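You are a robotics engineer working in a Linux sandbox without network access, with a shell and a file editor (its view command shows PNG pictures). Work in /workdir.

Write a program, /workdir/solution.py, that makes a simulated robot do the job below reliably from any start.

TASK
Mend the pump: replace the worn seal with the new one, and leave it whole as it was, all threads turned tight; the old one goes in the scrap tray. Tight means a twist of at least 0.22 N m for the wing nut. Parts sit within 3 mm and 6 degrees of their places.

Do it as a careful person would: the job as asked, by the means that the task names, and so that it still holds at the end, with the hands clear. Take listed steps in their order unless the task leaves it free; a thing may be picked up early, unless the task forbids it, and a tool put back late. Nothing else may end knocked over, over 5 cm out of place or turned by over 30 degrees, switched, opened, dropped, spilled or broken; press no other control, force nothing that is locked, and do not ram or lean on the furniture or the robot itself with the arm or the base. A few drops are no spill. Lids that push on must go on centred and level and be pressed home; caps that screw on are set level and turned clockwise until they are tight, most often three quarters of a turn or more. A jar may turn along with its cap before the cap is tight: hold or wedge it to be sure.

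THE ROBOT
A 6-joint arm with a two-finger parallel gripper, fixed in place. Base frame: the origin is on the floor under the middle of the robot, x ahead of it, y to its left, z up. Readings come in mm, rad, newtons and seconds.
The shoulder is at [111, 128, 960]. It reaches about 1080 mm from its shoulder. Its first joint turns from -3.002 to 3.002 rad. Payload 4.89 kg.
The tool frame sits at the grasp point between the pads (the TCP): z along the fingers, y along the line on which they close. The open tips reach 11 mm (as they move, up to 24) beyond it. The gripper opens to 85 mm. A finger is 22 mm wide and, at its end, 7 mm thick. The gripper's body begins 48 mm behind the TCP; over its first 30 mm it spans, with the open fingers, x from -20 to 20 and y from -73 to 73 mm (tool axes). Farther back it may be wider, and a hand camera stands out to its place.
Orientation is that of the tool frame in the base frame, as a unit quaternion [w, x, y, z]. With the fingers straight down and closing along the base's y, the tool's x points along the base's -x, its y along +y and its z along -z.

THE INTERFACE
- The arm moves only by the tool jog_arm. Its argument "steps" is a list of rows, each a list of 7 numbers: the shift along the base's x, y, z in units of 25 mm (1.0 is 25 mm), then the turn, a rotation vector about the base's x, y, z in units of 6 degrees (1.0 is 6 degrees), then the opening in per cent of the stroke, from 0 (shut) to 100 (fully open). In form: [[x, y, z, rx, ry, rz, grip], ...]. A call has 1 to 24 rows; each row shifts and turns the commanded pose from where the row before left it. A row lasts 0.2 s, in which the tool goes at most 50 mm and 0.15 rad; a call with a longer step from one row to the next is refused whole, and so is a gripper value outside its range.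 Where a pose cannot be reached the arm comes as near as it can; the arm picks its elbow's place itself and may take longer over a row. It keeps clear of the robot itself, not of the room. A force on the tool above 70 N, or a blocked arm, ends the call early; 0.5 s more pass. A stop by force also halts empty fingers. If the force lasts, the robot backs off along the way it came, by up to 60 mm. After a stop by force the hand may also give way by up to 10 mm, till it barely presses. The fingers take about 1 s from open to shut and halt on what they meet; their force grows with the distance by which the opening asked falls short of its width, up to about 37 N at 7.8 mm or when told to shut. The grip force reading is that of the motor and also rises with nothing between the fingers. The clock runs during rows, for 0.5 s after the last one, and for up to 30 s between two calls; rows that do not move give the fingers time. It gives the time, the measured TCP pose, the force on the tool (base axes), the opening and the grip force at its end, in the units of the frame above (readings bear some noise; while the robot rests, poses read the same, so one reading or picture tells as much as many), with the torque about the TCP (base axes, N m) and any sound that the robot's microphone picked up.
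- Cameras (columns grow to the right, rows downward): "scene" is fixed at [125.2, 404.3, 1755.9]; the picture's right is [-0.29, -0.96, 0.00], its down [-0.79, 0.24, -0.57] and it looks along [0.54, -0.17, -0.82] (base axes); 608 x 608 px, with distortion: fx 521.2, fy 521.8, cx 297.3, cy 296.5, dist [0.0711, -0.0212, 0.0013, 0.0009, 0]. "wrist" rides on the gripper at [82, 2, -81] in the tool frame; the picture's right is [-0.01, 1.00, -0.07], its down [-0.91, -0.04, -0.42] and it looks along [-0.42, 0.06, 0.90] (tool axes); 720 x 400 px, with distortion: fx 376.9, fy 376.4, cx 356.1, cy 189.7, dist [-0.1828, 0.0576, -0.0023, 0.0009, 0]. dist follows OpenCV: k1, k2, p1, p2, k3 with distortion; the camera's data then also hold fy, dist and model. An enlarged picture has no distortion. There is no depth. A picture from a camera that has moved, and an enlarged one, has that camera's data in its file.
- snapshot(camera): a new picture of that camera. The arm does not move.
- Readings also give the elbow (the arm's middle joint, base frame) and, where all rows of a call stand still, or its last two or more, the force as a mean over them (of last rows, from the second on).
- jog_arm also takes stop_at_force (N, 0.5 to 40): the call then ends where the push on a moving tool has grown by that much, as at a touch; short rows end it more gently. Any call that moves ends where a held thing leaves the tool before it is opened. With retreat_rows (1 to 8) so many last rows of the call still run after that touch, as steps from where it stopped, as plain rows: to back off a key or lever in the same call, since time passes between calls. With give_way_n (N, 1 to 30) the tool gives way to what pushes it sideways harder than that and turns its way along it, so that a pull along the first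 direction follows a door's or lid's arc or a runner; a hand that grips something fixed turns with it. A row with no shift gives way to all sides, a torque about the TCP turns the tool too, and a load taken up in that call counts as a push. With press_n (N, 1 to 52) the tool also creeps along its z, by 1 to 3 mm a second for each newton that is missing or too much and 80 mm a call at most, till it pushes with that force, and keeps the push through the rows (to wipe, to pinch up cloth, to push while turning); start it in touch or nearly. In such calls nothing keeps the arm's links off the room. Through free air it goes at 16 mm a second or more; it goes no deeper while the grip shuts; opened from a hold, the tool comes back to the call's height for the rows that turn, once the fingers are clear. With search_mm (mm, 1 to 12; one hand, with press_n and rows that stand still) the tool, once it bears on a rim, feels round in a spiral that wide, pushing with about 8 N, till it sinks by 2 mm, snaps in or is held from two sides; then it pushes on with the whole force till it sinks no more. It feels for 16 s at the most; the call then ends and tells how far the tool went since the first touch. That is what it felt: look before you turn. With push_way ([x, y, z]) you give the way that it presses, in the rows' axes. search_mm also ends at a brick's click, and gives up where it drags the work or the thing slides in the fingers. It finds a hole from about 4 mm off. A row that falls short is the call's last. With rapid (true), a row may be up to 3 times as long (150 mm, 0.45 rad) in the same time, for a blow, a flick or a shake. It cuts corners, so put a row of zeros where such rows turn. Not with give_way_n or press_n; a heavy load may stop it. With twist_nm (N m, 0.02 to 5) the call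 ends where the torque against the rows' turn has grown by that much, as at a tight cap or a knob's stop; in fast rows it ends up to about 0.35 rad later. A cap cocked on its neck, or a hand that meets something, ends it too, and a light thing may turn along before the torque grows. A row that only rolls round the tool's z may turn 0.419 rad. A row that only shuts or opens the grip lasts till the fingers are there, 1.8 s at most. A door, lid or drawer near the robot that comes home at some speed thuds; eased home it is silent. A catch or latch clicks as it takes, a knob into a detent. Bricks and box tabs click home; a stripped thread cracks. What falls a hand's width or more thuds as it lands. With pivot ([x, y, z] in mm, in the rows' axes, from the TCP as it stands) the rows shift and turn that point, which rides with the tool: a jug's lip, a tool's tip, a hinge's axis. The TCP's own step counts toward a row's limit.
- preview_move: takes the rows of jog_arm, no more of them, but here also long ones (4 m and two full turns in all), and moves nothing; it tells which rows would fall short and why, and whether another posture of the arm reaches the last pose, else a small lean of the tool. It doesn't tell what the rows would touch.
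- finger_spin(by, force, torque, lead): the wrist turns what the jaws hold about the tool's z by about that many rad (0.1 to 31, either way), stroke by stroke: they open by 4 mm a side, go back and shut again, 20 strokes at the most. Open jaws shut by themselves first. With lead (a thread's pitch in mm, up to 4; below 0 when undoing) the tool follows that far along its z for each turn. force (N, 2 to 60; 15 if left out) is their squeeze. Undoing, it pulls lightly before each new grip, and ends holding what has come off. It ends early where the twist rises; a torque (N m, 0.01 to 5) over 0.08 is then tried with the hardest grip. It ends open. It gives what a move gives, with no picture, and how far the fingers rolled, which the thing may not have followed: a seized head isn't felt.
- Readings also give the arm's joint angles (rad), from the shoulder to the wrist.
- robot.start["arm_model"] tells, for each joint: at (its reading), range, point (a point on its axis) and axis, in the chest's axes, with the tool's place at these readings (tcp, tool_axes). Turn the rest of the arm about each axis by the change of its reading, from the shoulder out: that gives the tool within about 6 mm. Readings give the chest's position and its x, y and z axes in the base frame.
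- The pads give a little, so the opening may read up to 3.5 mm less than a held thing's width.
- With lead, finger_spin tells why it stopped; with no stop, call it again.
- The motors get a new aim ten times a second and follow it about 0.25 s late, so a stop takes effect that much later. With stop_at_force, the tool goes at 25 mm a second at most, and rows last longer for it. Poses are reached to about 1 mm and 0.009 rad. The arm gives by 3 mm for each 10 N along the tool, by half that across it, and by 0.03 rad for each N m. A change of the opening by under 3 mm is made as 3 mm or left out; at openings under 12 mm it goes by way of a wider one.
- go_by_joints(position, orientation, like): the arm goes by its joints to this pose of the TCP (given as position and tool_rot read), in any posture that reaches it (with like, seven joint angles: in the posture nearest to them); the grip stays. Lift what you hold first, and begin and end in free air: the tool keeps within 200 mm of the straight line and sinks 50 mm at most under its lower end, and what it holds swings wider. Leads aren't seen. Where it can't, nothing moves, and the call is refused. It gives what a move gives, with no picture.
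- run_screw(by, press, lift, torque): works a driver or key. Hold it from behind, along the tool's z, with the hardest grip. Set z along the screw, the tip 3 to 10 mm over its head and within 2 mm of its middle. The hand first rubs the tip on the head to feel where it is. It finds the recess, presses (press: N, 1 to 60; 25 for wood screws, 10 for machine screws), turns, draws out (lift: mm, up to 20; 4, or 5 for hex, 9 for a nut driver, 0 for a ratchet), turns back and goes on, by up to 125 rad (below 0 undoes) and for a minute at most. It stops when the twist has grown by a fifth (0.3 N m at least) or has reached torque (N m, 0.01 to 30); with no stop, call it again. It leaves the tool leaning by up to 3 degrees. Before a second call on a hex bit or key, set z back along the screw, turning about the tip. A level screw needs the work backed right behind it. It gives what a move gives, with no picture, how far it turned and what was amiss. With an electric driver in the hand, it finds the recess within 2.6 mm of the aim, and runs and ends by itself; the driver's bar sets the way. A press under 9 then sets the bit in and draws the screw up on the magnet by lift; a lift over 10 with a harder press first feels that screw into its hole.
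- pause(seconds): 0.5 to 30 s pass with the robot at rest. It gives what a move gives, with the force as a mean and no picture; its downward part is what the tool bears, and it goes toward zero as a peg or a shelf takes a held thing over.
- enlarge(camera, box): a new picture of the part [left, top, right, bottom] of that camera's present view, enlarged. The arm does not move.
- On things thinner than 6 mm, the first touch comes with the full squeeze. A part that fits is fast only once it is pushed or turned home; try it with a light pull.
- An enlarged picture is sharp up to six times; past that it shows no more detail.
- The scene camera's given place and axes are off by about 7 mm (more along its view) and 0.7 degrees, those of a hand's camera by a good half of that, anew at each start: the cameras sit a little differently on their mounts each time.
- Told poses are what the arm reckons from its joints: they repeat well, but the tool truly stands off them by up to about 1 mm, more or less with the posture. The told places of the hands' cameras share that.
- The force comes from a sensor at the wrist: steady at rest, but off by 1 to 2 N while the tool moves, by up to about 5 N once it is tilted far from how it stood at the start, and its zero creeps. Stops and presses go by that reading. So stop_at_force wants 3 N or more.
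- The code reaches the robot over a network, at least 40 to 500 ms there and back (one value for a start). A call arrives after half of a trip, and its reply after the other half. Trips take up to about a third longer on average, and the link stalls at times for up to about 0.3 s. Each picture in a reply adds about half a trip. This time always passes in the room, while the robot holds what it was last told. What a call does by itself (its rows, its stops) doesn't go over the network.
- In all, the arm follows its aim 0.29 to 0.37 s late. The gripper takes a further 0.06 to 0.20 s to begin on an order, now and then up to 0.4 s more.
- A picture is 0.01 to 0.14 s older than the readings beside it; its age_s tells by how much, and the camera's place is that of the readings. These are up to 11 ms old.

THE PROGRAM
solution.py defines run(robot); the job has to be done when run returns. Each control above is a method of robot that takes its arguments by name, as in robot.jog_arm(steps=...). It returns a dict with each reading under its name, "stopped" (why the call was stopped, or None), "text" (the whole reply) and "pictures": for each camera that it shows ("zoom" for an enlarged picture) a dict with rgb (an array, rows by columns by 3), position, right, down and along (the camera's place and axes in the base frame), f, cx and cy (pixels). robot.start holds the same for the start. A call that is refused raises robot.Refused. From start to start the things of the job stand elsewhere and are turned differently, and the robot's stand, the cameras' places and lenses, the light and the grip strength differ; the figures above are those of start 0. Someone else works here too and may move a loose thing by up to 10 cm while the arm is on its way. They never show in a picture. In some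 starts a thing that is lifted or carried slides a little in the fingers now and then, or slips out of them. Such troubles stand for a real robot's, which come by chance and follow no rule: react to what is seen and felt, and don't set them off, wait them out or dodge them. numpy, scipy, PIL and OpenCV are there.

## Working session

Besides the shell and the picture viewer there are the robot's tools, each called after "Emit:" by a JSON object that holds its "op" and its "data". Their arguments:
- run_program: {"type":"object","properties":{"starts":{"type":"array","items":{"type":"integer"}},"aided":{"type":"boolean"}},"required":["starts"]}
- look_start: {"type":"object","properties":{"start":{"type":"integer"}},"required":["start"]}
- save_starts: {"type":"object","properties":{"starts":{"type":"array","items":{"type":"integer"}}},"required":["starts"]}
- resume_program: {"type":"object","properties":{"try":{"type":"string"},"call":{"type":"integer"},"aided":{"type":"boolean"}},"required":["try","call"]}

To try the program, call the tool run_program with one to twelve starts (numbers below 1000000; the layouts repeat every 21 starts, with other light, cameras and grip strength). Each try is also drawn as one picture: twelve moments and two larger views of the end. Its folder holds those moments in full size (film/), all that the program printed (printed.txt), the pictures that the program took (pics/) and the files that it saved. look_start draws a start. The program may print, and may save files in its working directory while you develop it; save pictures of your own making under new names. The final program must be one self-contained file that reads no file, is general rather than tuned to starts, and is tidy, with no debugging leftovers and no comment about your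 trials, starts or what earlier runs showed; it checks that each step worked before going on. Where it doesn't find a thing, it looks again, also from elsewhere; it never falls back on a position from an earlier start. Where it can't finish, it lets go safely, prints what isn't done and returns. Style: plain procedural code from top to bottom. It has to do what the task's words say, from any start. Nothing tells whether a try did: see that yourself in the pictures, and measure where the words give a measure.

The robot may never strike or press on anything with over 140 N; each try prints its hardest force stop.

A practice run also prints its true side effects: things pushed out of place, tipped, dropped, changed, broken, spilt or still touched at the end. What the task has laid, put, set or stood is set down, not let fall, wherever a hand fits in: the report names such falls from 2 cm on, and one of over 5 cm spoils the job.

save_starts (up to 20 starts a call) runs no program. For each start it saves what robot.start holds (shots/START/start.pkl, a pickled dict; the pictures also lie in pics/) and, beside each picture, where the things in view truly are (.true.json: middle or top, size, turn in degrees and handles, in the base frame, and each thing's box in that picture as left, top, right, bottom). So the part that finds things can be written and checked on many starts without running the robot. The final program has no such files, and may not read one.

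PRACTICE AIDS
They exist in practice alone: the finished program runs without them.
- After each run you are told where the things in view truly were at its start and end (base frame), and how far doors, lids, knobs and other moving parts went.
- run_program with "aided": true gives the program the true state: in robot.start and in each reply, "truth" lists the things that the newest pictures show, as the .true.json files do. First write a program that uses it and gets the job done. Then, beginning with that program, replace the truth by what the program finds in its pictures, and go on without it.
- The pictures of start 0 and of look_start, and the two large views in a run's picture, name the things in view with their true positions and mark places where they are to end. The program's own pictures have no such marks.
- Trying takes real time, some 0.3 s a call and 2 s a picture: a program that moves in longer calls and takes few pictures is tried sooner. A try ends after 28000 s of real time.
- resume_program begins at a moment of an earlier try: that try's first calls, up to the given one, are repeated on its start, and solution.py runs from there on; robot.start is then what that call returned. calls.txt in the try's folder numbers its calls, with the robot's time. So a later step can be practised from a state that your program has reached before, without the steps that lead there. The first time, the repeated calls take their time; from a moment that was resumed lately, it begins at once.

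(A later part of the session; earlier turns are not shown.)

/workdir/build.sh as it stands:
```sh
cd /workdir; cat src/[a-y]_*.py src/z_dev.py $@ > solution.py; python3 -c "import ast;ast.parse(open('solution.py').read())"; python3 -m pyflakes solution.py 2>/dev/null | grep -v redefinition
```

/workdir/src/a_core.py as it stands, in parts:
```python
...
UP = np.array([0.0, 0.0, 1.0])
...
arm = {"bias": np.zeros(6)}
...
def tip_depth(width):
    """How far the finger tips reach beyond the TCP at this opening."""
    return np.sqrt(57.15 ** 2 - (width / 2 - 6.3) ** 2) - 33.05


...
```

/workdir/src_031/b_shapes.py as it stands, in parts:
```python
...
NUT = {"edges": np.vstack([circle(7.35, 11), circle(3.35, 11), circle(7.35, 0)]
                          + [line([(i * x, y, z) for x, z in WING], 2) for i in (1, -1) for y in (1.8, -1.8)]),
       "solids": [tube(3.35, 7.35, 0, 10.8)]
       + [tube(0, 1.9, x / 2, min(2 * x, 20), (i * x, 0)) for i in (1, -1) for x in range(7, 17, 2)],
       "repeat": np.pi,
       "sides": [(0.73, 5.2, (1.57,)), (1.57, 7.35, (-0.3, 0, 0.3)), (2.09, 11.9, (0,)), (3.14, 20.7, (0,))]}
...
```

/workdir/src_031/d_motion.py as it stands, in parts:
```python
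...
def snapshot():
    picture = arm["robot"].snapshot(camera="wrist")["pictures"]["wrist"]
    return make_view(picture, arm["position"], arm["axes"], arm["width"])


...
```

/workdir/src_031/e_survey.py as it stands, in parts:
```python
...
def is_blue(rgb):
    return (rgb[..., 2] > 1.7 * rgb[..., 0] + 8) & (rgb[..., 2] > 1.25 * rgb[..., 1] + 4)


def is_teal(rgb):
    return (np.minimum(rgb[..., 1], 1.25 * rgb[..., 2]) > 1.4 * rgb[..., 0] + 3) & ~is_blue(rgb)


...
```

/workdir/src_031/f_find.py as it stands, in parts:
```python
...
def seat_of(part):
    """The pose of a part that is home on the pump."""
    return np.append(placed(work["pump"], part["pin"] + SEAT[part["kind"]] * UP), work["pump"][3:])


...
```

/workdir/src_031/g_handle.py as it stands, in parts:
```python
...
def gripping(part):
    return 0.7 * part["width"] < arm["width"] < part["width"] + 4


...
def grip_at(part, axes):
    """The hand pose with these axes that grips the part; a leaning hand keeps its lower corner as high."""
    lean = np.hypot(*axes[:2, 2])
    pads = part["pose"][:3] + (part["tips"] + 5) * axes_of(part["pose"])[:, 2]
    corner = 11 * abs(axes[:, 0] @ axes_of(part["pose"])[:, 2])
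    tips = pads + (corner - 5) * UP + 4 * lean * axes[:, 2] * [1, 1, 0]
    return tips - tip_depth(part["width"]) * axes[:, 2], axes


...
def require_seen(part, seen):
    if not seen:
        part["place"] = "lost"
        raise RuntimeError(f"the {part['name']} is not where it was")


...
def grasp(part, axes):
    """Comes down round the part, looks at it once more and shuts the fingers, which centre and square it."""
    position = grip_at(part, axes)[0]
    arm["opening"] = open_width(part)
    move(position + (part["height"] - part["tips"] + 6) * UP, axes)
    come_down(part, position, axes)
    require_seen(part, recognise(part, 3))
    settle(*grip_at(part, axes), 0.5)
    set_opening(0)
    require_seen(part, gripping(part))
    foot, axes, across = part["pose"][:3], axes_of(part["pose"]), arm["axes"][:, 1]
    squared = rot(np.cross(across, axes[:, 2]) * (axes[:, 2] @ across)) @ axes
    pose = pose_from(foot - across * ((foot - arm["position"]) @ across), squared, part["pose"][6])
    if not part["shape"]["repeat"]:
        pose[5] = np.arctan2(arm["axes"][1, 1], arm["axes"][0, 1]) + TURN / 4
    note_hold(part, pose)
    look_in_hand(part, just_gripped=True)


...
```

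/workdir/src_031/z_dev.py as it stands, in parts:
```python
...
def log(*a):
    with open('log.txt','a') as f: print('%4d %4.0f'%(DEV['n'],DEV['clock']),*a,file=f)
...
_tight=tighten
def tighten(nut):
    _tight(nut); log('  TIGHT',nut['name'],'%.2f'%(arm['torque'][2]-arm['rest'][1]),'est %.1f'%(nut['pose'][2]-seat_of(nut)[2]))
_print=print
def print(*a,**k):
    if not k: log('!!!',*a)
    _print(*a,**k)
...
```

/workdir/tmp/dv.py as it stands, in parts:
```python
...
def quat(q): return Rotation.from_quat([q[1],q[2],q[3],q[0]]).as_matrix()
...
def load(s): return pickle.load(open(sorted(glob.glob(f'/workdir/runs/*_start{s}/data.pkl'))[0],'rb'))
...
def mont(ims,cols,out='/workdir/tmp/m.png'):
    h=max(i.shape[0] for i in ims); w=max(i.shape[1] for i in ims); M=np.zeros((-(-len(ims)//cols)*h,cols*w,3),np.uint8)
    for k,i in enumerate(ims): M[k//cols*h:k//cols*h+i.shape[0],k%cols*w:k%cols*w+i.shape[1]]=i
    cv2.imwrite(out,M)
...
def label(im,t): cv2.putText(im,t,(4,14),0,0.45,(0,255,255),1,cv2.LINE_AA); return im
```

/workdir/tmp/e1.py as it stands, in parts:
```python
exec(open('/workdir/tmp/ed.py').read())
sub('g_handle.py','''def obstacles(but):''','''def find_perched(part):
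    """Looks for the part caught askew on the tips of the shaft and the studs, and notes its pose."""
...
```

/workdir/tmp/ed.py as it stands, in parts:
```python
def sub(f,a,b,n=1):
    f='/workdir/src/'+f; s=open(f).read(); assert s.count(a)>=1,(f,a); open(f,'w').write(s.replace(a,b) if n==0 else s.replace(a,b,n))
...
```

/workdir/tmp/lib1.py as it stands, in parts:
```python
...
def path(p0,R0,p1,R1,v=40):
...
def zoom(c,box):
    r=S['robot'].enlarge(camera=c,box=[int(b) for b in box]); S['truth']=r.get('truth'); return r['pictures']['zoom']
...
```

```bash
cd /workdir && python3 - <<'E'
exec(open('/workdir/tmp/dv.py').read())
ims=[];ims2=[]
for s in range(53,65):
    if s==61: continue
    P=sorted(glob.glob(f'runs/032_start{s}/pics/*.png'),key=lambda f:(int(os.path.basename(f).split('_')[0]),f))
    k=len(P)-2
    while 'wrist' in P[k]: k-=1
    ims.append(label(cv2.resize(cv2.imread(P[k]),(250,250),interpolation=cv2.INTER_AREA),str(s)))
    # last wide close-up of the open pump in which the blue seal is large
    best=None
    for f in P:
        if 'zoom' not in f: continue
        im=cv2.imread(f); rgb=cv2.resize(im,(200,200),interpolation=cv2.INTER_AREA)[...,::-1].astype(float)
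        if is_teal(rgb).mean()>0.12 and is_blue(rgb)[50:150,50:150].mean()>0.02:
            j=json.load(open(f[:-4]+'.json')); J=json.load(open(P[k][:-4]+'.json'))
            if np.linalg.norm(np.array(j['position'])-J['position'])<6 and best is None: best=im
    ims2.append(label(cv2.resize(best,(250,250),interpolation=cv2.INTER_AREA) if best is not None else np.zeros((250,250,3),np.uint8),str(s)))
b=[np.zeros((250,250,3),np.uint8)]
mont(ims2+b+ims,6)
import collections
print(collections.Counter(t.get('tilt') for s in range(40) for f in glob.glob(f'shots/{s}/pics/*scene.true.json') for t in (lambda j:j if isinstance(j,list) else j.get('things',[]))(json.load(open(f))) if t['name']=='new seal'))
E
```

```text
Counter({0: 40})
```

View /workdir/tmp/m.png

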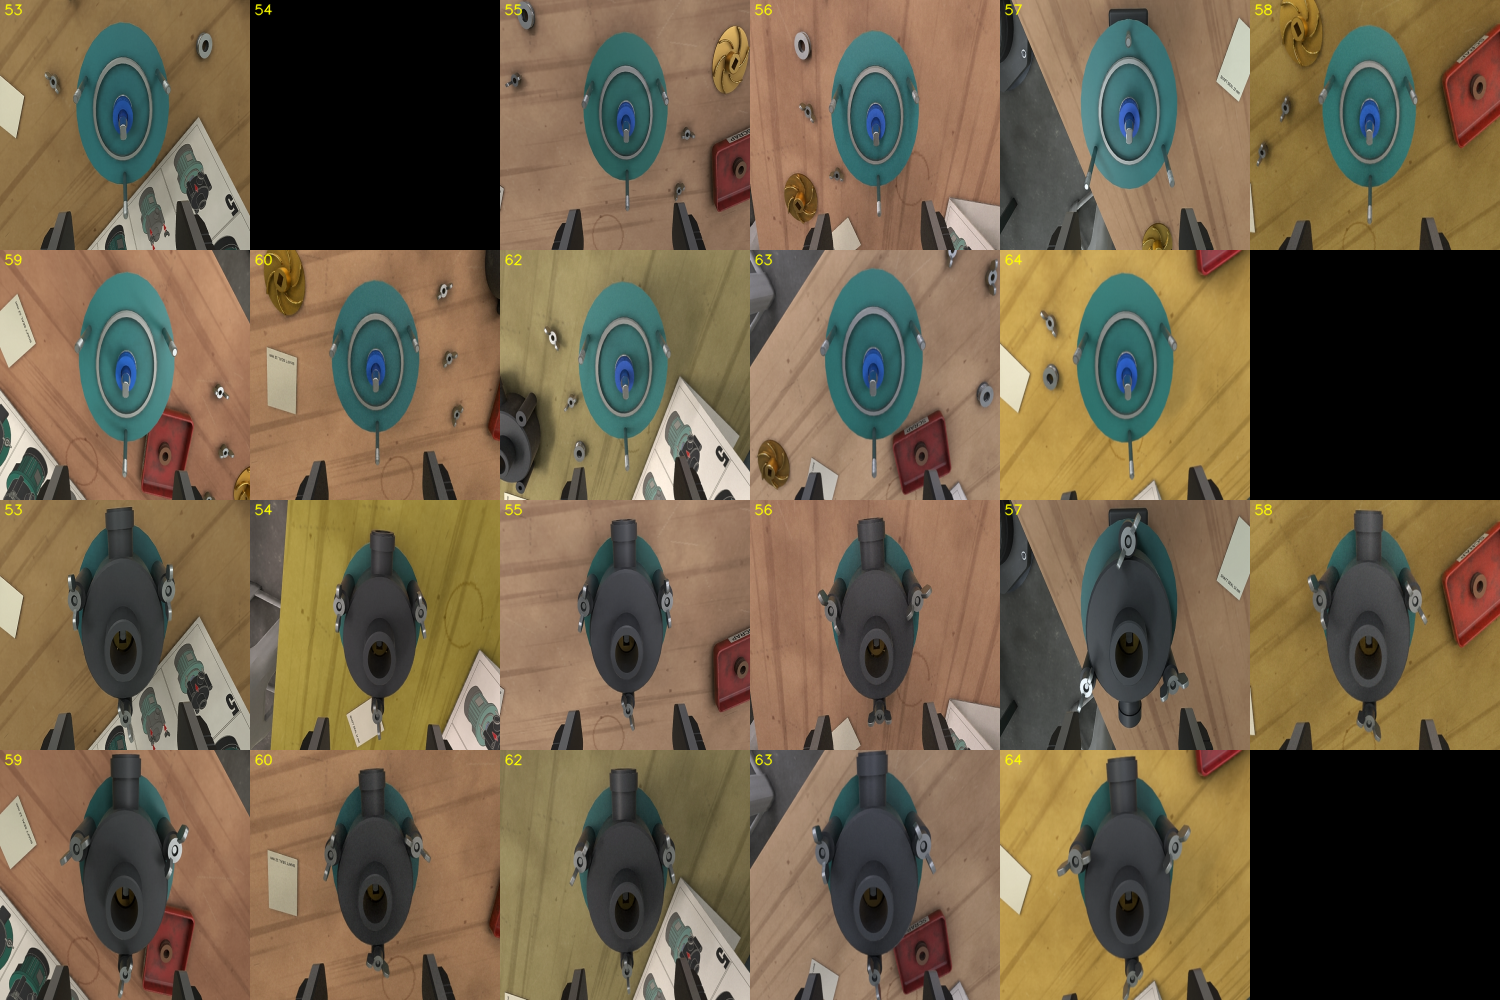

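```bash
cd /workdir && cat > tmp/ends.py <<'E'
exec(open('/workdir/tmp/dv.py').read())
A=[];B=[]
def sq(im):
    h,w=im.shape[:2]; return cv2.resize(im[:,(w-h)//2:(w+h)//2],(200,200),interpolation=cv2.INTER_AREA)
for d in sorted(glob.glob('/workdir/runs/'+sys.argv[1])):
    s=d.split('start')[1]
    P=sorted(glob.glob(f'{d}/pics/*.png'),key=lambda f:(int(os.path.basename(f).split('_')[0]),f))
    k=len(P)-2
    while 'wrist' in P[k]: k-=1
    A.append(label(sq(cv2.imread(P[k])),s)); J=json.load(open(P[k][:-4]+'.json'))
    C=[sq(cv2.imread(f)) for f in P if 'zoom' in f and np.linalg.norm(np.array(json.load(open(f[:-4]+'.json'))['position'])-J['position'])<6]
    B.append(label(max(C,key=lambda im:is_blue(im[60:140,60:140,::-1].astype(float)).mean()),s))
mont([x for p in zip(B,A) for x in p],min(8,2*len(A)))
E
python3 tmp/ends.py 032_start54
```

```text
(no output)
```

View /workdir/tmp/m.png

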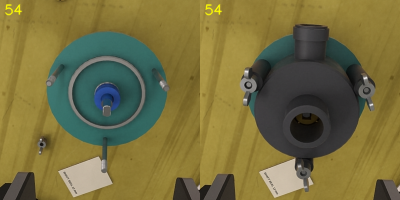

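Emit:
{"op": "run_program", "data": {"starts": [2102,4203,6304,8405,10506,21007,42008,63009,84010,105013,210016,420019], "aided": false}}

```text
start 2102: the program ran to its end; ended at 1299 s after 679 calls; force stops 0; side effects: none; picture: runs/033_start2102/film.png
truly, at the start (base frame, mm): pool pump motor middle [865.0, 303.0, 830.0], turned -34.0 degrees; new seal middle [888.0, 85.0, 752.0], turned 147.0 degrees; pump casing middle [860.0, 296.0, 895.0], turned -34.0 degrees; wing nut middle [895.0, 347.0, 917.0], turned 120.0 degrees; wing nut middle [807.0, 304.0, 918.0], turned -131.0 degrees; wing nut middle [888.0, 250.0, 918.0], turned -58.0 degrees; tray top [652.0, 215.0, 747.0], turned -155.0 degrees; scrap tray middle [652.0, 215.0, 755.0], turned -155.0 degrees
truly, at the end (base frame, mm): pool pump motor middle [865.0, 303.0, 830.0], turned -34.0 degrees; pump casing middle [861.0, 297.0, 895.0], turned -33.0 degrees; wing nut middle [895.0, 348.0, 917.0], turned -96.0 degrees; wing nut middle [807.0, 304.0, 917.0], turned 87.0 degrees; wing nut middle [888.0, 250.0, 917.0], turned 56.0 degrees; worn seal middle [654.0, 215.0, 754.0], turned -75.0 degrees; tray top [652.0, 215.0, 747.0], turned -155.0 degrees; scrap tray middle [652.0, 215.0, 755.0], turned -155.0 degrees; seal card middle [899.0, 101.0, 744.0], turned -58.0 degrees
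While trying to take off the casing: the casing slipped out of the fingers.
While trying to fit the impeller: the impeller slipped out of the fingers.
The third wing nut is tight at 0.37 N m.
The second wing nut is tight at 0.38 N m.
The first wing nut is tight at 0.40 N m.
The pump is mended.

start 4203: the program ran to its end; ended at 1097 s after 687 calls; force stops 0; side effects: none; picture: runs/033_start4203/film.png
truly, at the start (base frame, mm): pool pump motor middle [845.0, -21.0, 823.0], turned -45.0 degrees; new seal middle [1038.0, -3.0, 741.0], turned 116.0 degrees; pump casing middle [838.0, -27.0, 893.0], turned -45.0 degrees; wing nut middle [885.0, 19.0, 916.0], turned -45.0 degrees; wing nut middle [784.0, -8.0, 916.0], turned -45.0 degrees; wing nut middle [858.0, -81.0, 916.0], turned -45.0 degrees; tray top [771.0, 205.0, 735.0], turned 0.0 degrees
truly, at the end (base frame, mm): pool pump motor middle [845.0, -21.0, 823.0], turned -45.0 degrees; pump casing middle [840.0, -27.0, 893.0], turned -45.0 degrees; wing nut middle [885.0, 19.0, 916.0], turned 134.0 degrees; wing nut middle [784.0, -8.0, 916.0], turned 119.0 degrees; wing nut middle [858.0, -81.0, 916.0], turned 77.0 degrees; worn seal middle [772.0, 204.0, 742.0], turned -90.0 degrees; tray top [771.0, 205.0, 735.0], turned 0.0 degrees; scrap tray middle [771.0, 205.0, 743.0], turned 0.0 degrees; pump leaflet middle [1135.0, 199.0, 863.0], turned -55.0 degrees; seal card middle [1026.0, 0.0, 732.0], turned -49.0 degrees
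truly, parts that move: white mailer right inner wall turns from 90 (shut) to 0 (open) degrees: 0 at the start, 0 to 0 on the way, 0 at the end
While trying to fit the impeller: the impeller slipped out of the fingers.
The third wing nut is tight at 0.37 N m.
The second wing nut is tight at 0.42 N m.
The first wing nut is tight at 0.38 N m.
The pump is mended.

start 6304: the program ran to its end; ended at 1149 s after 669 calls; force stops 0; side effects: none; picture: runs/033_start6304/film.png
truly, at the start (base frame, mm): pool pump motor middle [805.0, 426.0, 824.0], turned -72.0 degrees; new seal middle [1007.0, 194.0, 750.0], turned -42.0 degrees; pump casing middle [797.0, 424.0, 886.0], turned -72.0 degrees; wing nut middle [853.0, 442.0, 907.0], turned -72.0 degrees; wing nut middle [762.0, 461.0, 908.0], turned -35.0 degrees; wing nut middle [790.0, 373.0, 908.0], turned -41.0 degrees; tray top [658.0, 577.0, 746.0], turned -44.0 degrees
truly, at the end (base frame, mm): pool pump motor middle [805.0, 426.0, 824.0], turned -73.0 degrees; pump casing middle [797.0, 424.0, 886.0], turned -73.0 degrees; wing nut middle [853.0, 441.0, 907.0], turned 117.0 degrees; wing nut middle [763.0, 462.0, 907.0], turned 124.0 degrees; wing nut middle [790.0, 373.0, 907.0], turned 85.0 degrees; worn seal middle [658.0, 575.0, 752.0], turned -60.0 degrees; tray top [658.0, 577.0, 746.0], turned -44.0 degrees; scrap tray middle [658.0, 577.0, 754.0], turned -44.0 degrees
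The third wing nut is tight at 0.39 N m.
The second wing nut is tight at 0.40 N m.
The first wing nut is tight at 0.37 N m.
The pump is mended.

start 8405: the program ran to its end; ended at 1260 s after 690 calls; force stops 0; side effects: none; picture: runs/033_start8405/film.png
truly, at the start (base frame, mm): pool pump motor middle [880.0, 236.0, 834.0], turned -68.0 degrees; new seal middle [935.0, 88.0, 750.0], turned 178.0 degrees; pump casing middle [871.0, 233.0, 904.0], turned -68.0 degrees; wing nut middle [932.0, 258.0, 929.0], turned 68.0 degrees; wing nut middle [829.0, 272.0, 927.0], turned -68.0 degrees; wing nut middle [868.0, 175.0, 928.0], turned -164.0 degrees; tray top [714.0, 510.0, 745.0], turned -62.0 degrees
truly, at the end (base frame, mm): pool pump motor middle [879.0, 236.0, 834.0], turned -68.0 degrees; pump casing middle [871.0, 233.0, 904.0], turned -68.0 degrees; wing nut middle [932.0, 257.0, 927.0], turned 150.0 degrees; wing nut middle [829.0, 272.0, 927.0], turned -23.0 degrees; wing nut middle [868.0, 175.0, 927.0], turned -62.0 degrees; worn seal middle [713.0, 510.0, 752.0], turned -60.0 degrees; tray top [714.0, 510.0, 745.0], turned -62.0 degrees; scrap tray middle [714.0, 510.0, 753.0], turned -62.0 degrees; carbon brush box middle [562.0, 788.0, 750.0], turned 9.0 degrees; bearing box middle [411.0, 659.0, 750.0], turned -11.0 degrees
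truly, parts that move: white mailer right inner wall turns from 90 (shut) to 0 (open) degrees: 0 at the start, 0 to 0 on the way, 0 at the end; white mailer right wall top turns from 90 (shut) to 0 (open) degrees: 0 at the start, 0 to 0 on the way, 0 at the end; white mailer right outer wall turns from 90 (shut) to 0 (open) degrees: 0 at the start, 0 to 0 on the way, 0 at the end; white mailer right front ear turns from 90 (shut) to 0 (open) degrees: -0 at the start, -0 to -0 on the way, -0 at the end; white mailer right back ear turns from 90 (shut) to 0 (open) degrees: 0 at the start, 0 to 0 on the way, 0 at the end
The third wing nut is tight at 0.44 N m.
The second wing nut is tight at 0.42 N m.
The first wing nut is tight at 0.39 N m.
The pump is mended.

start 10506: the program ran to its end; ended at 1184 s after 695 calls; force stops 0; side effects: none; picture: runs/033_start10506/film.png
truly, at the start (base frame, mm): pool pump motor middle [797.0, 199.0, 825.0], turned -69.0 degrees; new seal middle [968.0, -122.0, 750.0], turned 101.0 degrees; pump casing middle [790.0, 196.0, 889.0], turned -69.0 degrees; wing nut middle [846.0, 217.0, 912.0], turned 145.0 degrees; wing nut middle [752.0, 233.0, 911.0], turned -69.0 degrees; wing nut middle [785.0, 144.0, 911.0], turned -69.0 degrees; tray top [709.0, 418.0, 745.0], turned -67.0 degrees
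truly, at the end (base frame, mm): 
While trying to fit the impeller: the impeller is not where it was.
The third wing nut is tight at 0.40 N m.
The second wing nut is tight at 0.41 N m.
The first wing nut is tight at 0.37 N m.
The pump is mended.

start 21007: the program ran to its end; ended at 1315 s after 816 calls; force stops 0; side effects: none; picture: runs/033_start21007/film.png
truly, at the start (base frame, mm): pool pump motor middle [805.0, 197.0, 833.0], turned 3.0 degrees; new seal middle [963.0, 15.0, 754.0], turned -72.0 degrees; pump casing middle [805.0, 188.0, 899.0], turned 3.0 degrees; wing nut middle [802.0, 251.0, 922.0], turned 167.0 degrees; wing nut middle [756.0, 162.0, 923.0], turned 59.0 degrees; wing nut middle [856.0, 167.0, 923.0], turned 18.0 degrees; tray top [676.0, 460.0, 749.0], turned -63.0 degrees
truly, at the end (base frame, mm): pool pump motor middle [805.0, 197.0, 833.0], turned 3.0 degrees; pump casing middle [806.0, 187.0, 899.0], turned 3.0 degrees; wing nut middle [802.0, 251.0, 922.0], turned -134.0 degrees; wing nut middle [757.0, 162.0, 922.0], turned -173.0 degrees; wing nut middle [856.0, 167.0, 922.0], turned -140.0 degrees; worn seal middle [676.0, 460.0, 756.0], turned -59.0 degrees; tray top [676.0, 460.0, 749.0], turned -63.0 degrees; scrap tray middle [676.0, 460.0, 757.0], turned -63.0 degrees; bearing box middle [386.0, 613.0, 753.0], turned -93.0 degrees
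While trying to fit the spring: the spring slipped out of the fingers.
While trying to fit the spring: the spring was not found.
While trying to fit the casing: the casing slipped out of the fingers.
The third wing nut is tight at 0.39 N m.
The second wing nut is tight at 0.37 N m.
While trying to fit and tighten the first wing nut: the first wing nut is not where it was.
The first wing nut is tight at 0.47 N m.
The pump is mended.

start 42008: the program ran to its end; ended at 1235 s after 728 calls; force stops 0; side effects: none; picture: runs/033_start42008/film.png
truly, at the start (base frame, mm): pool pump motor middle [794.0, -43.0, 839.0], turned -64.0 degrees; new seal middle [991.0, -116.0, 757.0], turned -22.0 degrees; pump casing middle [786.0, -47.0, 907.0], turned -64.0 degrees; wing nut middle [844.0, -19.0, 931.0], turned 56.0 degrees; wing nut middle [742.0, -12.0, 932.0], turned -49.0 degrees; wing nut middle [787.0, -104.0, 930.0], turned -64.0 degrees; tray top [738.0, 337.0, 752.0], turned -61.0 degrees
truly, at the end (base frame, mm): pool pump motor middle [794.0, -44.0, 839.0], turned -64.0 degrees; pump casing middle [787.0, -47.0, 907.0], turned -64.0 degrees; worn seal middle [738.0, 338.0, 759.0], turned -75.0 degrees; tray top [738.0, 337.0, 752.0], turned -61.0 degrees; scrap tray middle [738.0, 337.0, 761.0], turned -61.0 degrees
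truly, parts that move: white mailer right inner wall turns from 90 (shut) to 0 (open) degrees: 0 at the start, 0 to 0 on the way, 0 at the end; white mailer right wall top turns from 90 (shut) to 0 (open) degrees: 0 at the start, 0 to 0 on the way, 0 at the end; white mailer right outer wall turns from 90 (shut) to 0 (open) degrees: 0 at the start, 0 to 0 on the way, 0 at the end; white mailer right back ear turns from 90 (shut) to 0 (open) degrees: 0 at the start, 0 to 0 on the way, 0 at the end; white mailer right front ear turns from 90 (shut) to 0 (open) degrees: -0 at the start, -0 to -0 on the way, -0 at the end; white mailer right lid wing turns from 90 (shut) to 0 (open) degrees: 0 at the start, 0 to 0 on the way, 0 at the end
While trying to fit the spring: the spring is not where it was.
The third wing nut is tight at 0.46 N m.
The second wing nut is tight at 0.42 N m.
The first wing nut is tight at 0.45 N m.
The pump is mended.

start 63009: the program ran to its end; ended at 1210 s after 668 calls; force stops 0; side effects: none; picture: runs/033_start63009/film.png
truly, at the start (base frame, mm): pool pump motor middle [714.0, 405.0, 836.0], turned -89.0 degrees; new seal middle [1000.0, 265.0, 758.0], turned -49.0 degrees; pump casing middle [706.0, 404.0, 901.0], turned -89.0 degrees; wing nut middle [767.0, 406.0, 925.0], turned 84.0 degrees; wing nut middle [682.0, 453.0, 924.0], turned -14.0 degrees; wing nut middle [684.0, 355.0, 925.0], turned 130.0 degrees; tray top [587.0, 604.0, 753.0], turned -30.0 degrees
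truly, at the end (base frame, mm): pool pump motor middle [715.0, 405.0, 836.0], turned -89.0 degrees; pump casing middle [706.0, 404.0, 901.0], turned -89.0 degrees; wing nut middle [768.0, 406.0, 923.0], turned -161.0 degrees; wing nut middle [682.0, 453.0, 923.0], turned -165.0 degrees; wing nut middle [684.0, 355.0, 923.0], turned 160.0 degrees; worn seal middle [587.0, 603.0, 760.0], turned -45.0 degrees; tray top [587.0, 604.0, 753.0], turned -30.0 degrees; scrap tray middle [587.0, 604.0, 761.0], turned -30.0 degrees; carbon brush box middle [336.0, 794.0, 758.0], turned -77.0 degrees; bearing box middle [276.0, 676.0, 757.0], turned -50.0 degrees
The third wing nut is tight at 0.40 N m.
The second wing nut is tight at 0.48 N m.
The first wing nut is tight at 0.47 N m.
The pump is mended.

start 84010: the program ran to its end; ended at 1148 s after 697 calls; force stops 0; side effects: none; picture: runs/033_start84010/film.png
truly, at the start (base frame, mm): pool pump motor middle [667.0, 576.0, 832.0], turned -23.0 degrees; new seal middle [761.0, 489.0, 755.0], turned -151.0 degrees; pump casing middle [664.0, 568.0, 897.0], turned -23.0 degrees; wing nut middle [687.0, 624.0, 920.0], turned -130.0 degrees; wing nut middle [610.0, 566.0, 919.0], turned -23.0 degrees; wing nut middle [699.0, 529.0, 919.0], turned -152.0 degrees; tray top [428.0, 731.0, 750.0], turned -48.0 degrees
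truly, at the end (base frame, mm): pool pump motor middle [667.0, 576.0, 832.0], turned -23.0 degrees; pump casing middle [664.0, 568.0, 897.0], turned -23.0 degrees; wing nut middle [687.0, 624.0, 919.0], turned -41.0 degrees; wing nut middle [610.0, 566.0, 919.0], turned -31.0 degrees; wing nut middle [699.0, 528.0, 919.0], turned 117.0 degrees; worn seal middle [429.0, 730.0, 757.0], turned -30.0 degrees; tray top [428.0, 731.0, 750.0], turned -48.0 degrees; scrap tray middle [428.0, 731.0, 759.0], turned -48.0 degrees; carbon brush box middle [192.0, 937.0, 756.0], turned -33.0 degrees; bearing box middle [80.0, 749.0, 755.0], turned -58.0 degrees
The third wing nut is tight at 0.38 N m.
The second wing nut is tight at 0.37 N m.
The first wing nut is tight at 0.40 N m.
The pump is mended.

start 105013: the program ran to its end; ended at 1129 s after 746 calls; force stops 0; side effects: none; picture: runs/033_start105013/film.png
truly, at the start (base frame, mm): pool pump motor middle [763.0, 229.0, 833.0], turned -45.0 degrees; new seal middle [1097.0, 88.0, 758.0], turned 43.0 degrees; pump casing middle [757.0, 224.0, 897.0], turned -45.0 degrees; wing nut middle [799.0, 266.0, 918.0], turned -45.0 degrees; wing nut middle [708.0, 241.0, 918.0], turned -45.0 degrees; wing nut middle [774.0, 174.0, 918.0], turned -45.0 degrees; tray top [649.0, 499.0, 754.0], turned -30.0 degrees; bearing box middle [351.0, 609.0, 758.0], turned -31.0 degrees
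truly, at the end (base frame, mm): pool pump motor middle [763.0, 230.0, 833.0], turned -45.0 degrees; pump casing middle [757.0, 224.0, 896.0], turned -45.0 degrees; wing nut middle [799.0, 266.0, 918.0], turned -118.0 degrees; wing nut middle [708.0, 242.0, 918.0], turned 61.0 degrees; wing nut middle [774.0, 175.0, 918.0], turned -18.0 degrees; worn seal middle [650.0, 499.0, 760.0], turned -60.0 degrees; tray top [649.0, 499.0, 754.0], turned -30.0 degrees; scrap tray middle [649.0, 499.0, 762.0], turned -30.0 degrees; bearing box middle [351.0, 609.0, 758.0], turned -31.0 degrees
truly, parts that move: white mailer right inner wall turns from 90 (shut) to 0 (open) degrees: 0 at the start, 0 to 0 on the way, 0 at the end; white mailer right wall top turns from 90 (shut) to 0 (open) degrees: 0 at the start, 0 to 0 on the way, 0 at the end; white mailer right outer wall turns from 90 (shut) to 0 (open) degrees: 0 at the start, 0 to 0 on the way, 0 at the end; white mailer right back ear turns from 90 (shut) to 0 (open) degrees: 0 at the start, 0 to 0 on the way, 0 at the end; white mailer right front ear turns from 90 (shut) to 0 (open) degrees: -0 at the start, -0 to -0 on the way, -0 at the end; white mailer right lid wing turns from 90 (shut) to 0 (open) degrees: 0 at the start, 0 to 0 on the way, 0 at the end
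The third wing nut is tight at 0.42 N m.
The second wing nut is tight at 0.43 N m.
The first wing nut is tight at 0.38 N m.
The pump is mended.

start 210016: the program ran to its end; ended at 1121 s after 612 calls; force stops 0; side effects: none; picture: runs/033_start210016/film.png
truly, at the start (base frame, mm): pool pump motor middle [812.0, -249.0, 832.0], turned -119.0 degrees; new seal middle [784.0, -598.0, 753.0], turned -74.0 degrees; pump casing middle [805.0, -244.0, 898.0], turned -119.0 degrees; wing nut middle [859.0, -275.0, 922.0], turned -18.0 degrees; wing nut middle [808.0, -190.0, 922.0], turned -46.0 degrees; wing nut middle [760.0, -276.0, 920.0], turned -119.0 degrees; tray top [918.0, -54.0, 748.0], turned -90.0 degrees
truly, at the end (base frame, mm): pool pump motor middle [812.0, -249.0, 832.0], turned -119.0 degrees; pump casing middle [806.0, -244.0, 898.0], turned -119.0 degrees; wing nut middle [744.0, -392.0, 754.0], turned 105.0 degrees; wing nut middle [784.0, -461.0, 754.0], turned -60.0 degrees; wing nut middle [796.0, -154.0, 754.0], turned -28.0 degrees; worn seal middle [919.0, -53.0, 755.0], turned -105.0 degrees; tray top [918.0, -54.0, 748.0], turned -90.0 degrees; scrap tray middle [918.0, -54.0, 757.0], turned -90.0 degrees
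truly, parts that move: white mailer right inner wall turns from 90 (shut) to 0 (open) degrees: 0 at the start, 0 to 0 on the way, 0 at the end; white mailer right wall top turns from 90 (shut) to 0 (open) degrees: 0 at the start, 0 to 0 on the way, 0 at the end; white mailer right outer wall turns from 90 (shut) to 0 (open) degrees: 0 at the start, 0 to 0 on the way, 0 at the end; white mailer right front ear turns from 90 (shut) to 0 (open) degrees: -0 at the start, -0 to -0 on the way, -0 at the end; white mailer right back ear turns from 90 (shut) to 0 (open) degrees: 0 at the start, 0 to 0 on the way, 0 at the end
While trying to fit and tighten the third wing nut: the third wing nut slipped out of the fingers.
While trying to fit and tighten the third wing nut: the third wing nut is not where it was.
While trying to fit and tighten the third wing nut: the third wing nut is not where it was.
While trying to fit and tighten the third wing nut: the third wing nut is not where it was.
While trying to fit and tighten the third wing nut: the third wing nut is not where it was.
While trying to fit and tighten the third wing nut: the third wing nut is not where it was.
While trying to fit and tighten the third wing nut: the third wing nut is not where it was.
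While trying to fit and tighten the third wing nut: the third wing nut is not where it was.
While trying to fit and tighten the third wing nut: the third wing nut is not where it was.
While trying to fit and tighten the third wing nut: the third wing nut is not where it was.
Not done: fit and tighten the third wing nut; fit and tighten the second wing nut; fit and tighten the first wing nut; make sure that the worn seal is still in the scrap tray.

start 420019: the program ran to its end; ended at 1423 s after 750 calls; force stops 0; side effects: none; picture: runs/033_start420019/film.png
truly, at the start (base frame, mm): pool pump motor middle [696.0, 403.0, 824.0], turned -11.0 degrees; new seal middle [867.0, 238.0, 748.0], turned -123.0 degrees; pump casing middle [694.0, 395.0, 888.0], turned -11.0 degrees; wing nut middle [705.0, 454.0, 911.0], turned 17.0 degrees; wing nut middle [643.0, 381.0, 911.0], turned -124.0 degrees; wing nut middle [737.0, 364.0, 910.0], turned -11.0 degrees; tray top [504.0, 646.0, 743.0], turned -33.0 degrees
truly, at the end (base frame, mm): pool pump motor middle [696.0, 404.0, 824.0], turned -11.0 degrees; pump casing middle [695.0, 396.0, 888.0], turned -11.0 degrees; wing nut middle [706.0, 455.0, 910.0], turned 89.0 degrees; wing nut middle [643.0, 382.0, 910.0], turned 90.0 degrees; wing nut middle [737.0, 364.0, 910.0], turned 45.0 degrees; worn seal middle [504.0, 645.0, 750.0], turned -45.0 degrees; tray top [504.0, 646.0, 743.0], turned -33.0 degrees; scrap tray middle [504.0, 646.0, 751.0], turned -33.0 degrees; carbon brush box middle [214.0, 765.0, 748.0], turned -31.0 degrees
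While trying to fit the new seal: the new seal does not go home.
The third wing nut is tight at 0.41 N m.
The second wing nut is tight at 0.39 N m.
The first wing nut is tight at 0.39 N m.
The pump is mended.
```

```bash
cd /workdir && python3 - <<'E'
exec(open('/workdir/tmp/dv.py').read())
d='runs/033_start210016'
P=sorted(glob.glob(f'{d}/pics/*.png'),key=lambda f:(int(os.path.basename(f).split('_')[0]),f))
print(len(P)); ims=[]
for f in P[-10:]:
    j=json.load(open(f[:-4]+'.json')); print(os.path.basename(f),np.round(j['position']),np.round(j['along'],2))
    im=cv2.imread(f); ims.append(label(cv2.resize(im,(300,int(300*im.shape[0]/im.shape[1])),interpolation=cv2.INTER_AREA),os.path.basename(f)))
mont(ims,5)
E
tail -32 runs/033_start210016/calls.txt | awk '{printf "%s:%s ",$1,substr($4,1,3)}'
```

```text
143
640_wrist.png [ 710. -113. 1087.] [ 0.33 -0.14 -0.93]
641_zoom.png [ 710. -113. 1086.] [ 0.33 -0.14 -0.93]
644_zoom.png [679. -87. 832.] [ 0.77 -0.42 -0.48]
647_zoom.png [678. -86. 782.] [ 0.77 -0.42 -0.48]
655_zoom.png [ 741. -204. 1102.] [ 0.31 -0.18 -0.93]
656_zoom.png [ 741. -204. 1102.] [ 0.31 -0.18 -0.93]
658_wrist.png [ 714. -114. 1087.] [ 0.33 -0.14 -0.93]
659_zoom.png [ 714. -114. 1087.] [ 0.33 -0.14 -0.93]
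662_zoom.png [682. -89. 832.] [ 0.77 -0.41 -0.48]
665_zoom.png [681. -88. 782.] [ 0.77 -0.42 -0.48]
581:enl 582:enl 583:jog 584:sna 585:enl 586:jog 587:jog 588:enl 589:jog 590:jog 591:enl 592:jog 593:jog 594:jog 595:jog 596:jog 597:jog 598:enl 599:enl 600:jog 601:sna 602:enl 603:jog 604:jog 605:enl 606:jog 607:jog 608:enl 609:jog 610:jog 611:jog 612:jog 
```

View /workdir/tmp/m.png

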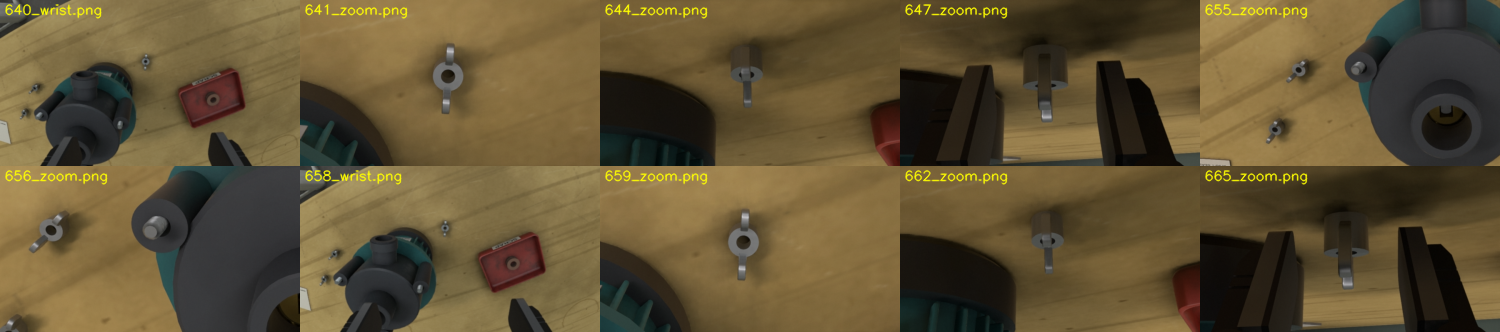

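```bash
cd /workdir && cp solution.py final_032.py && cp -r src src_032 && cat > solution.py <<'E'
def run(robot):
    s=robot.start
    print({k:s[k] for k in ('position','tool_rot','contact_force','width','grasp_force')})
    robot.snapshot(camera='wrist')
    r=robot.enlarge(camera='scene',box=[0,0,608,608])
    print([(t['centre'],t.get('tilt'),t.get('foot_top_z')) for t in r['truth']+s.get('truth',[]) if 'nut' in t['name'] and 'centre' in t])
E
```

```text
(no output)
```

Emit:
{"op": "resume_program", "data": {"try": "033_start210016", "call": 610, "aided": true}}

```text
start 210016: the program ran to its end; ended at 1117 s after 2 calls; force stops 0; side effects: pp nut2 is still touched; picture: runs/034_start210016/film.png
truly, at the start (base frame, mm): pool pump motor middle [812.0, -249.0, 832.0], turned -119.0 degrees; new seal middle [784.0, -598.0, 753.0], turned -74.0 degrees; pump casing middle [805.0, -244.0, 898.0], turned -119.0 degrees; wing nut middle [859.0, -275.0, 922.0], turned -18.0 degrees; wing nut middle [808.0, -190.0, 922.0], turned -46.0 degrees; wing nut middle [760.0, -276.0, 920.0], turned -119.0 degrees; tray top [918.0, -54.0, 748.0], turned -90.0 degrees
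truly, at the end (base frame, mm): pool pump motor middle [812.0, -249.0, 832.0], turned -119.0 degrees; pump casing middle [806.0, -244.0, 898.0], turned -119.0 degrees; wing nut middle [744.0, -392.0, 754.0], turned 105.0 degrees; wing nut middle [784.0, -461.0, 754.0], turned -60.0 degrees; wing nut middle [796.0, -154.0, 754.0], turned -28.0 degrees; worn seal middle [919.0, -53.0, 755.0], turned -105.0 degrees; tray top [918.0, -54.0, 748.0], turned -90.0 degrees; scrap tray middle [918.0, -54.0, 757.0], turned -90.0 degrees; bearing box middle [800.0, 245.0, 752.0], turned -73.0 degrees; seal card middle [801.0, -589.0, 745.0], turned -126.0 degrees
truly, parts that move: white mailer right inner wall turns from 90 (shut) to 0 (open) degrees: 0 at the start, 0 to 0 on the way, 0 at the end; white mailer right wall top turns from 90 (shut) to 0 (open) degrees: 0 at the start, 0 to 0 on the way, 0 at the end; white mailer right outer wall turns from 90 (shut) to 0 (open) degrees: 0 at the start, 0 to 0 on the way, 0 at the end; white mailer right front ear turns from 90 (shut) to 0 (open) degrees: -0 at the start, -0 to -0 on the way, -0 at the end; white mailer right back ear turns from 90 (shut) to 0 (open) degrees: 0 at the start, 0 to 0 on the way, 0 at the end
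{'position': [777.7, -144.2, 773.6], 'tool_rot': [0.335, 0.223, 0.912, -0.081], 'contact_force': [2.3, -1.1, 3.3], 'width': 3.5, 'grasp_force': 25.4}
[([744.0, -392.0, 754.0], 0, [744.0, 764.0]), ([784.0, -461.0, 754.0], 0, [744.0, 764.0]), ([796.0, -154.0, 754.0], 0, [744.0, 764.0]), ([744.0, -392.0, 754.0], 0, [744.0, 764.0]), ([784.0, -461.0, 754.0], 0, [744.0, 764.0]), ([796.0, -154.0, 754.0], 0, [744.0, 764.0])]
```

```bash
cd /workdir && cp final_032.py solution.py; python3 - <<'E'
exec(open('/workdir/tmp/dv.py').read())
R=quat([0.335, 0.223, 0.912, -0.081]); p=np.array([777.7, -144.2, 773.6]); print(R, np.degrees(np.arccos(-R[2,2])))
for w in (14,3.5): print('tip',p+tip_depth(w)*R[:,2], 'corners',p+tip_depth(w)*R[:,2]+11*R[:,0],p+tip_depth(w)*R[:,2]-11*R[:,0])
for z in (744,749,755): print('hub in tool',(np.array([796,-154,z])-p)@R, tip_depth(14))
f=glob.glob('runs/034_start210016/pics/*wrist.png'); print(f[-3:])
im=cv2.imread(sorted(f)[-1]); a=cv2.resize(im[200:400,200:500],None,fx=2,fy=2,interpolation=cv2.INTER_CUBIC)
b=cv2.imread('runs/033_start210016/pics/665_zoom.png'); b=cv2.resize(b,(int(400*b.shape[1]/b.shape[0]),400),interpolation=cv2.INTER_AREA)
cv2.imwrite('tmp/m.png',np.clip(np.hstack([b,a])*1.6,0,255).astype(np.uint8))
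E
```

```text
[[-0.68  0.46  0.57]
 [ 0.35  0.89 -0.3 ]
 [-0.65  0.   -0.76]] 40.315837674096194
tip [ 791.55 -151.36  755.23] corners [ 784.11 -147.48  748.11] [ 798.99 -155.23  762.34]
tip [ 791.45 -151.31  755.36] corners [ 784.01 -147.43  748.25] [ 798.89 -155.18  762.48]
hub in tool [ 3.32 -0.31 36.  ] 24.095712875070518
hub in tool [ 0.09 -0.3  32.19] 24.095712875070518
hub in tool [-3.79 -0.29 27.61] 24.095712875070518
['runs/034_start210016/pics/669_wrist.png']
```

View /workdir/tmp/m.png

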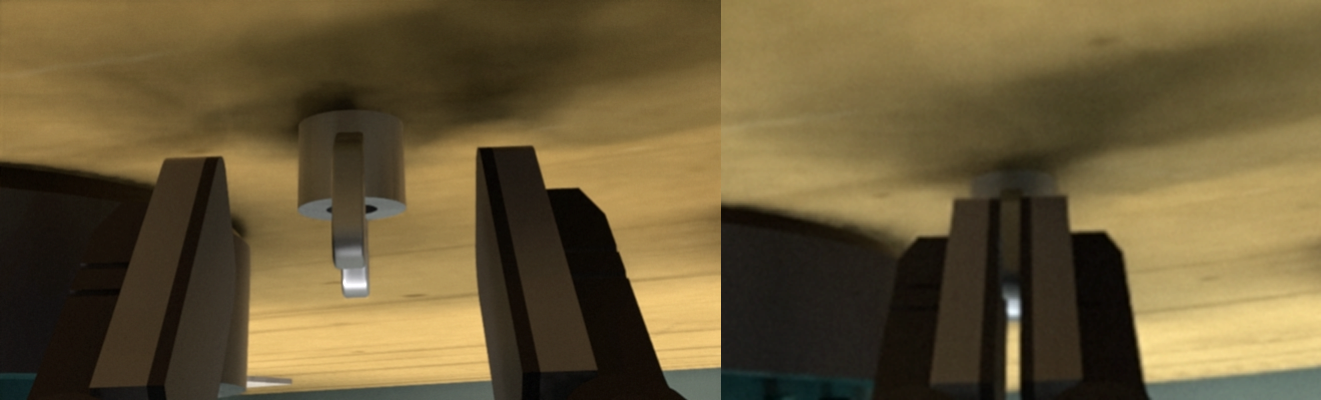

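```bash
cd /workdir && python3 - <<'E'
import pickle,glob,numpy as np,re
rows=[]
for d in sorted(glob.glob('runs/02[156]_start*')+glob.glob('runs/031_*')):
    try: W=pickle.load(open(sorted(glob.glob(d+'/ck*.pkl'))[0],'rb'))[3]
    except Exception as e: continue
    for f in sorted(glob.glob(d+'/v/*.pkl')):
        mo=[t for t in pickle.load(open(f,'rb'))[5] if 'motor' in t['name']]
        if mo: break
    z0,z1=mo[0]['foot_top_z']; L=open(d+'/log.txt').read()
    ps=re.findall(r'press_seal<put_on_shaft\S* \[\s*\S+\s+\S+\s+([\d.]+)\s*\].*?F \[.*?, .*?, (\S+)\]',L)
    k=W['pump'][6]; td=np.sqrt(57.15**2-(8*k-6.3)**2)-33.05
    gap=[round(float(z)-td-W['table']-138.6*k,1) for z,F in ps if float(F)>35]
    rows.append((k,W['table']-z0,k-(z1-z0)/185,d[5:].replace('start',''),[float(g) for g in gap[-1:]]))
print('; '.join('k%.3f dz%+.1f dk%+.3f %s'%(r[0],r[1],r[2],r[4]) for r in sorted(rows)))
print(np.mean([r[1] for r in rows]),np.std([r[1] for r in rows]))
E
```

```text
k0.886 dz+1.0 dk-0.000 [-0.6]; k0.887 dz-0.1 dk+0.000 [-0.3]; k0.888 dz+0.4 dk+0.001 [-0.7]; k0.888 dz-0.3 dk+0.001 [-0.4]; k0.904 dz-0.0 dk+0.001 [-0.4]; k0.907 dz+0.5 dk-0.006 [-0.3]; k0.908 dz+0.6 dk-0.006 [-0.6]; k0.912 dz+0.6 dk-0.002 []; k0.912 dz+0.8 dk-0.007 [-0.6]; k0.916 dz-0.0 dk-0.003 [-1.4]; k0.919 dz-0.8 dk+0.000 [-0.3]; k0.923 dz+0.9 dk-0.006 [-0.5]; k0.927 dz+0.2 dk-0.002 [0.0]; k0.932 dz+0.5 dk-0.003 [-0.6]; k0.933 dz-0.6 dk+0.004 [-0.4]; k0.935 dz+0.8 dk-0.001 [-0.1]; k0.935 dz-0.8 dk-0.001 [-0.2]; k0.935 dz+0.0 dk+0.000 [0.0]; k0.937 dz-0.0 dk+0.001 [-0.1]; k0.939 dz-1.4 dk+0.004 [-0.0]; k0.947 dz+0.4 dk-0.004 [-0.5]; k0.951 dz-0.2 dk-0.001 [-0.2]; k0.952 dz-0.4 dk+0.000 [-0.0]; k0.952 dz-0.2 dk+0.001 [-0.3]; k0.958 dz+0.5 dk-0.004 [-0.5]; k0.961 dz-0.1 dk-0.001 [-0.4]; k0.971 dz-0.5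 dk+0.003 [-0.5]; k0.972 dz+0.4 dk-0.006 [-0.4]; k0.974 dz-1.2 dk+0.006 [-0.1]; k0.975 dz+0.1 dk-0.003 [-0.4]; k0.977 dz-0.0 dk-0.001 [-0.2]; k0.977 dz-0.8 dk-0.001 [-0.4]; k0.979 dz-0.2 dk+0.000 [-0.3]; k0.991 dz-0.0 dk-0.004 [-0.5]; k0.992 dz+1.9 dk-0.002 [-0.7]; k0.993 dz-0.1 dk-0.002 [-0.4]; k0.996 dz+1.4 dk-0.004 [-0.5]; k1.001 dz-0.0 dk+0.001 []; k1.015 dz-0.9 dk-0.001 [0.2]; k1.032 dz+1.3 dk-0.006 [-0.8]; k1.039 dz-0.2 dk+0.001 [-0.4]; k1.039 dz-0.4 dk+0.001 [-0.3]
0.07336151953091714 0.6757211858278506
```

```bash
cd /workdir && python3 - <<'E'
exec(open('/workdir/tmp/ed.py').read())
sub('g_handle.py','''    lean = np.hypot(*axes[:2, 2])
    pads =''','''    ahead = (13 if part["kind"] == "nut" else 4) * np.hypot(*axes[:2, 2])
    pads =''')
sub('g_handle.py','(corner - 5) * UP + 4 * lean * axes[:, 2] * [1, 1, 0]','(corner - 5) * UP + ahead * axes[:, 2] * [1, 1, 0]')
sub('g_handle.py','''    require_seen(part, gripping(part))
''','''    # A grip on its wing is enough to take a nut to where there is more room.
    require_seen(part, arm["width"] > 2 if part["shape"] is NUT else gripping(part))
''')
sub('z_dev.py','''    _tight(nut); log(''','''    r=_tight(nut); log(''')
sub('z_dev.py','''seat_of(nut)[2]))
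_print''','''seat_of(nut)[2])); return r
_print''')
exec(open('/workdir/tmp/dv.py').read())
d='runs/033_start420019'
P=sorted(glob.glob(f'{d}/pics/*zoom.png'),key=lambda f:(int(os.path.basename(f).split('_')[0]),f)); ims=[]
for f in P:
    im=cv2.imread(f); h,w=im.shape[:2]; im=cv2.resize(im[:,(w-h)//2:(w+h)//2],(160,160),interpolation=cv2.INTER_AREA); r=im[...,::-1].astype(float)
    if is_blue(r).mean()>0.005 and is_teal(r).mean()>0.05: ims.append(label(im,os.path.basename(f)[:3]))
print(len(ims)); mont(ims[:27],9)
E
diff src_032/g_handle.py src/g_handle.py; sh build.sh
```

```text
15
256c256
<     lean = np.hypot(*axes[:2, 2])
---
>     ahead = (13 if part["kind"] == "nut" else 4) * np.hypot(*axes[:2, 2])
259c259
<     tips = pads + (corner - 5) * UP + 4 * lean * axes[:, 2] * [1, 1, 0]
---
>     tips = pads + (corner - 5) * UP + ahead * axes[:, 2] * [1, 1, 0]
297c297,298
<     require_seen(part, gripping(part))
---
>     # A grip on its wing is enough to take a nut to where there is more room.
>     require_seen(part, arm["width"] > 2 if part["shape"] is NUT else gripping(part))
```

View /workdir/tmp/m.png

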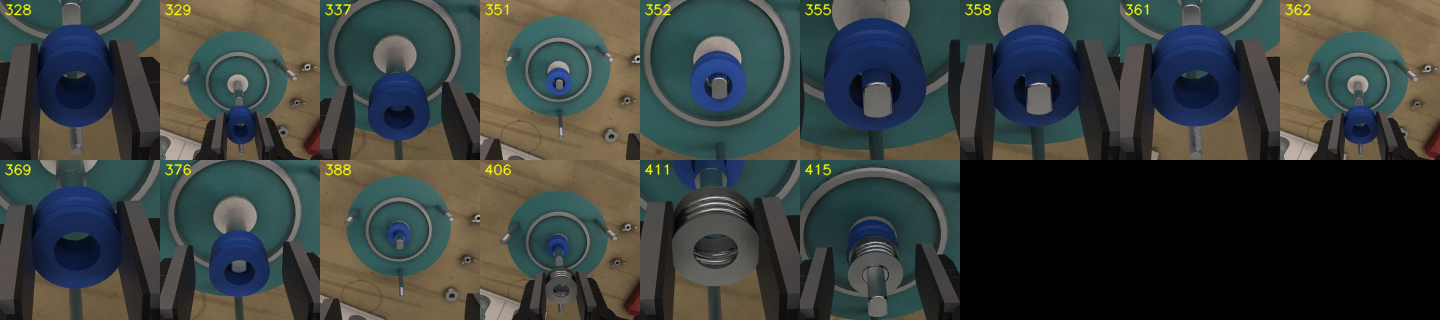

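```bash
cd /workdir && ls tmp/x_*; cat tmp/x_drop.py
```

```text
tmp/x_curve.py
tmp/x_drop.py
tmp/x_drop2.py
tmp/x_leaf.py
tmp/x_settle.py
tmp/x_torque.py

def drop(name,mode):
    part=work['parts'][name]
    if part['place']!='hand': take(part)
    spot=free_spot(part); way=unit((spot-work['pump'])[:3]*[1,1,0])
    if mode=='lean':
        h=part['hold']; part['hold']=h[0],rot([0,-1.15,0])@h[1]; carry(part,raised(free_spot(part),30))
    if mode=='high': carry(part,raised(spot,200))
    if mode=='near': spot[:3]=work['pump'][:3]+95*way; carry(part,raised(spot,225))
    if mode=='deck': spot[:3]=placed(work['pump'],[0,0,INLET_TOP])+40*way; carry(part,raised(spot,12))
    part['place']='lost'; part['pose'][:2]=arm['position'][:2]; set_opening(70); jog([row()]*8); rise(60)
    log('!!! dropped',name,mode,arm['position'])
def regain(name):
    take(work['parts'][name])
del STEPS[2:]
for n,ms in ((NUTS[0],('lean','near')),(NUTS[1],('high','deck')),(NUTS[2],('lean',)),('casing',('high',)),('impeller',('high',)),('spring',('high','lean','deck'))):
    for m in ms: STEPS+=[(f'drop {n} {m}',drop,n,m),(f'regain {n} {m}',regain,n)]
    STEPS+=[('clear'+n,clear_hand)]
```

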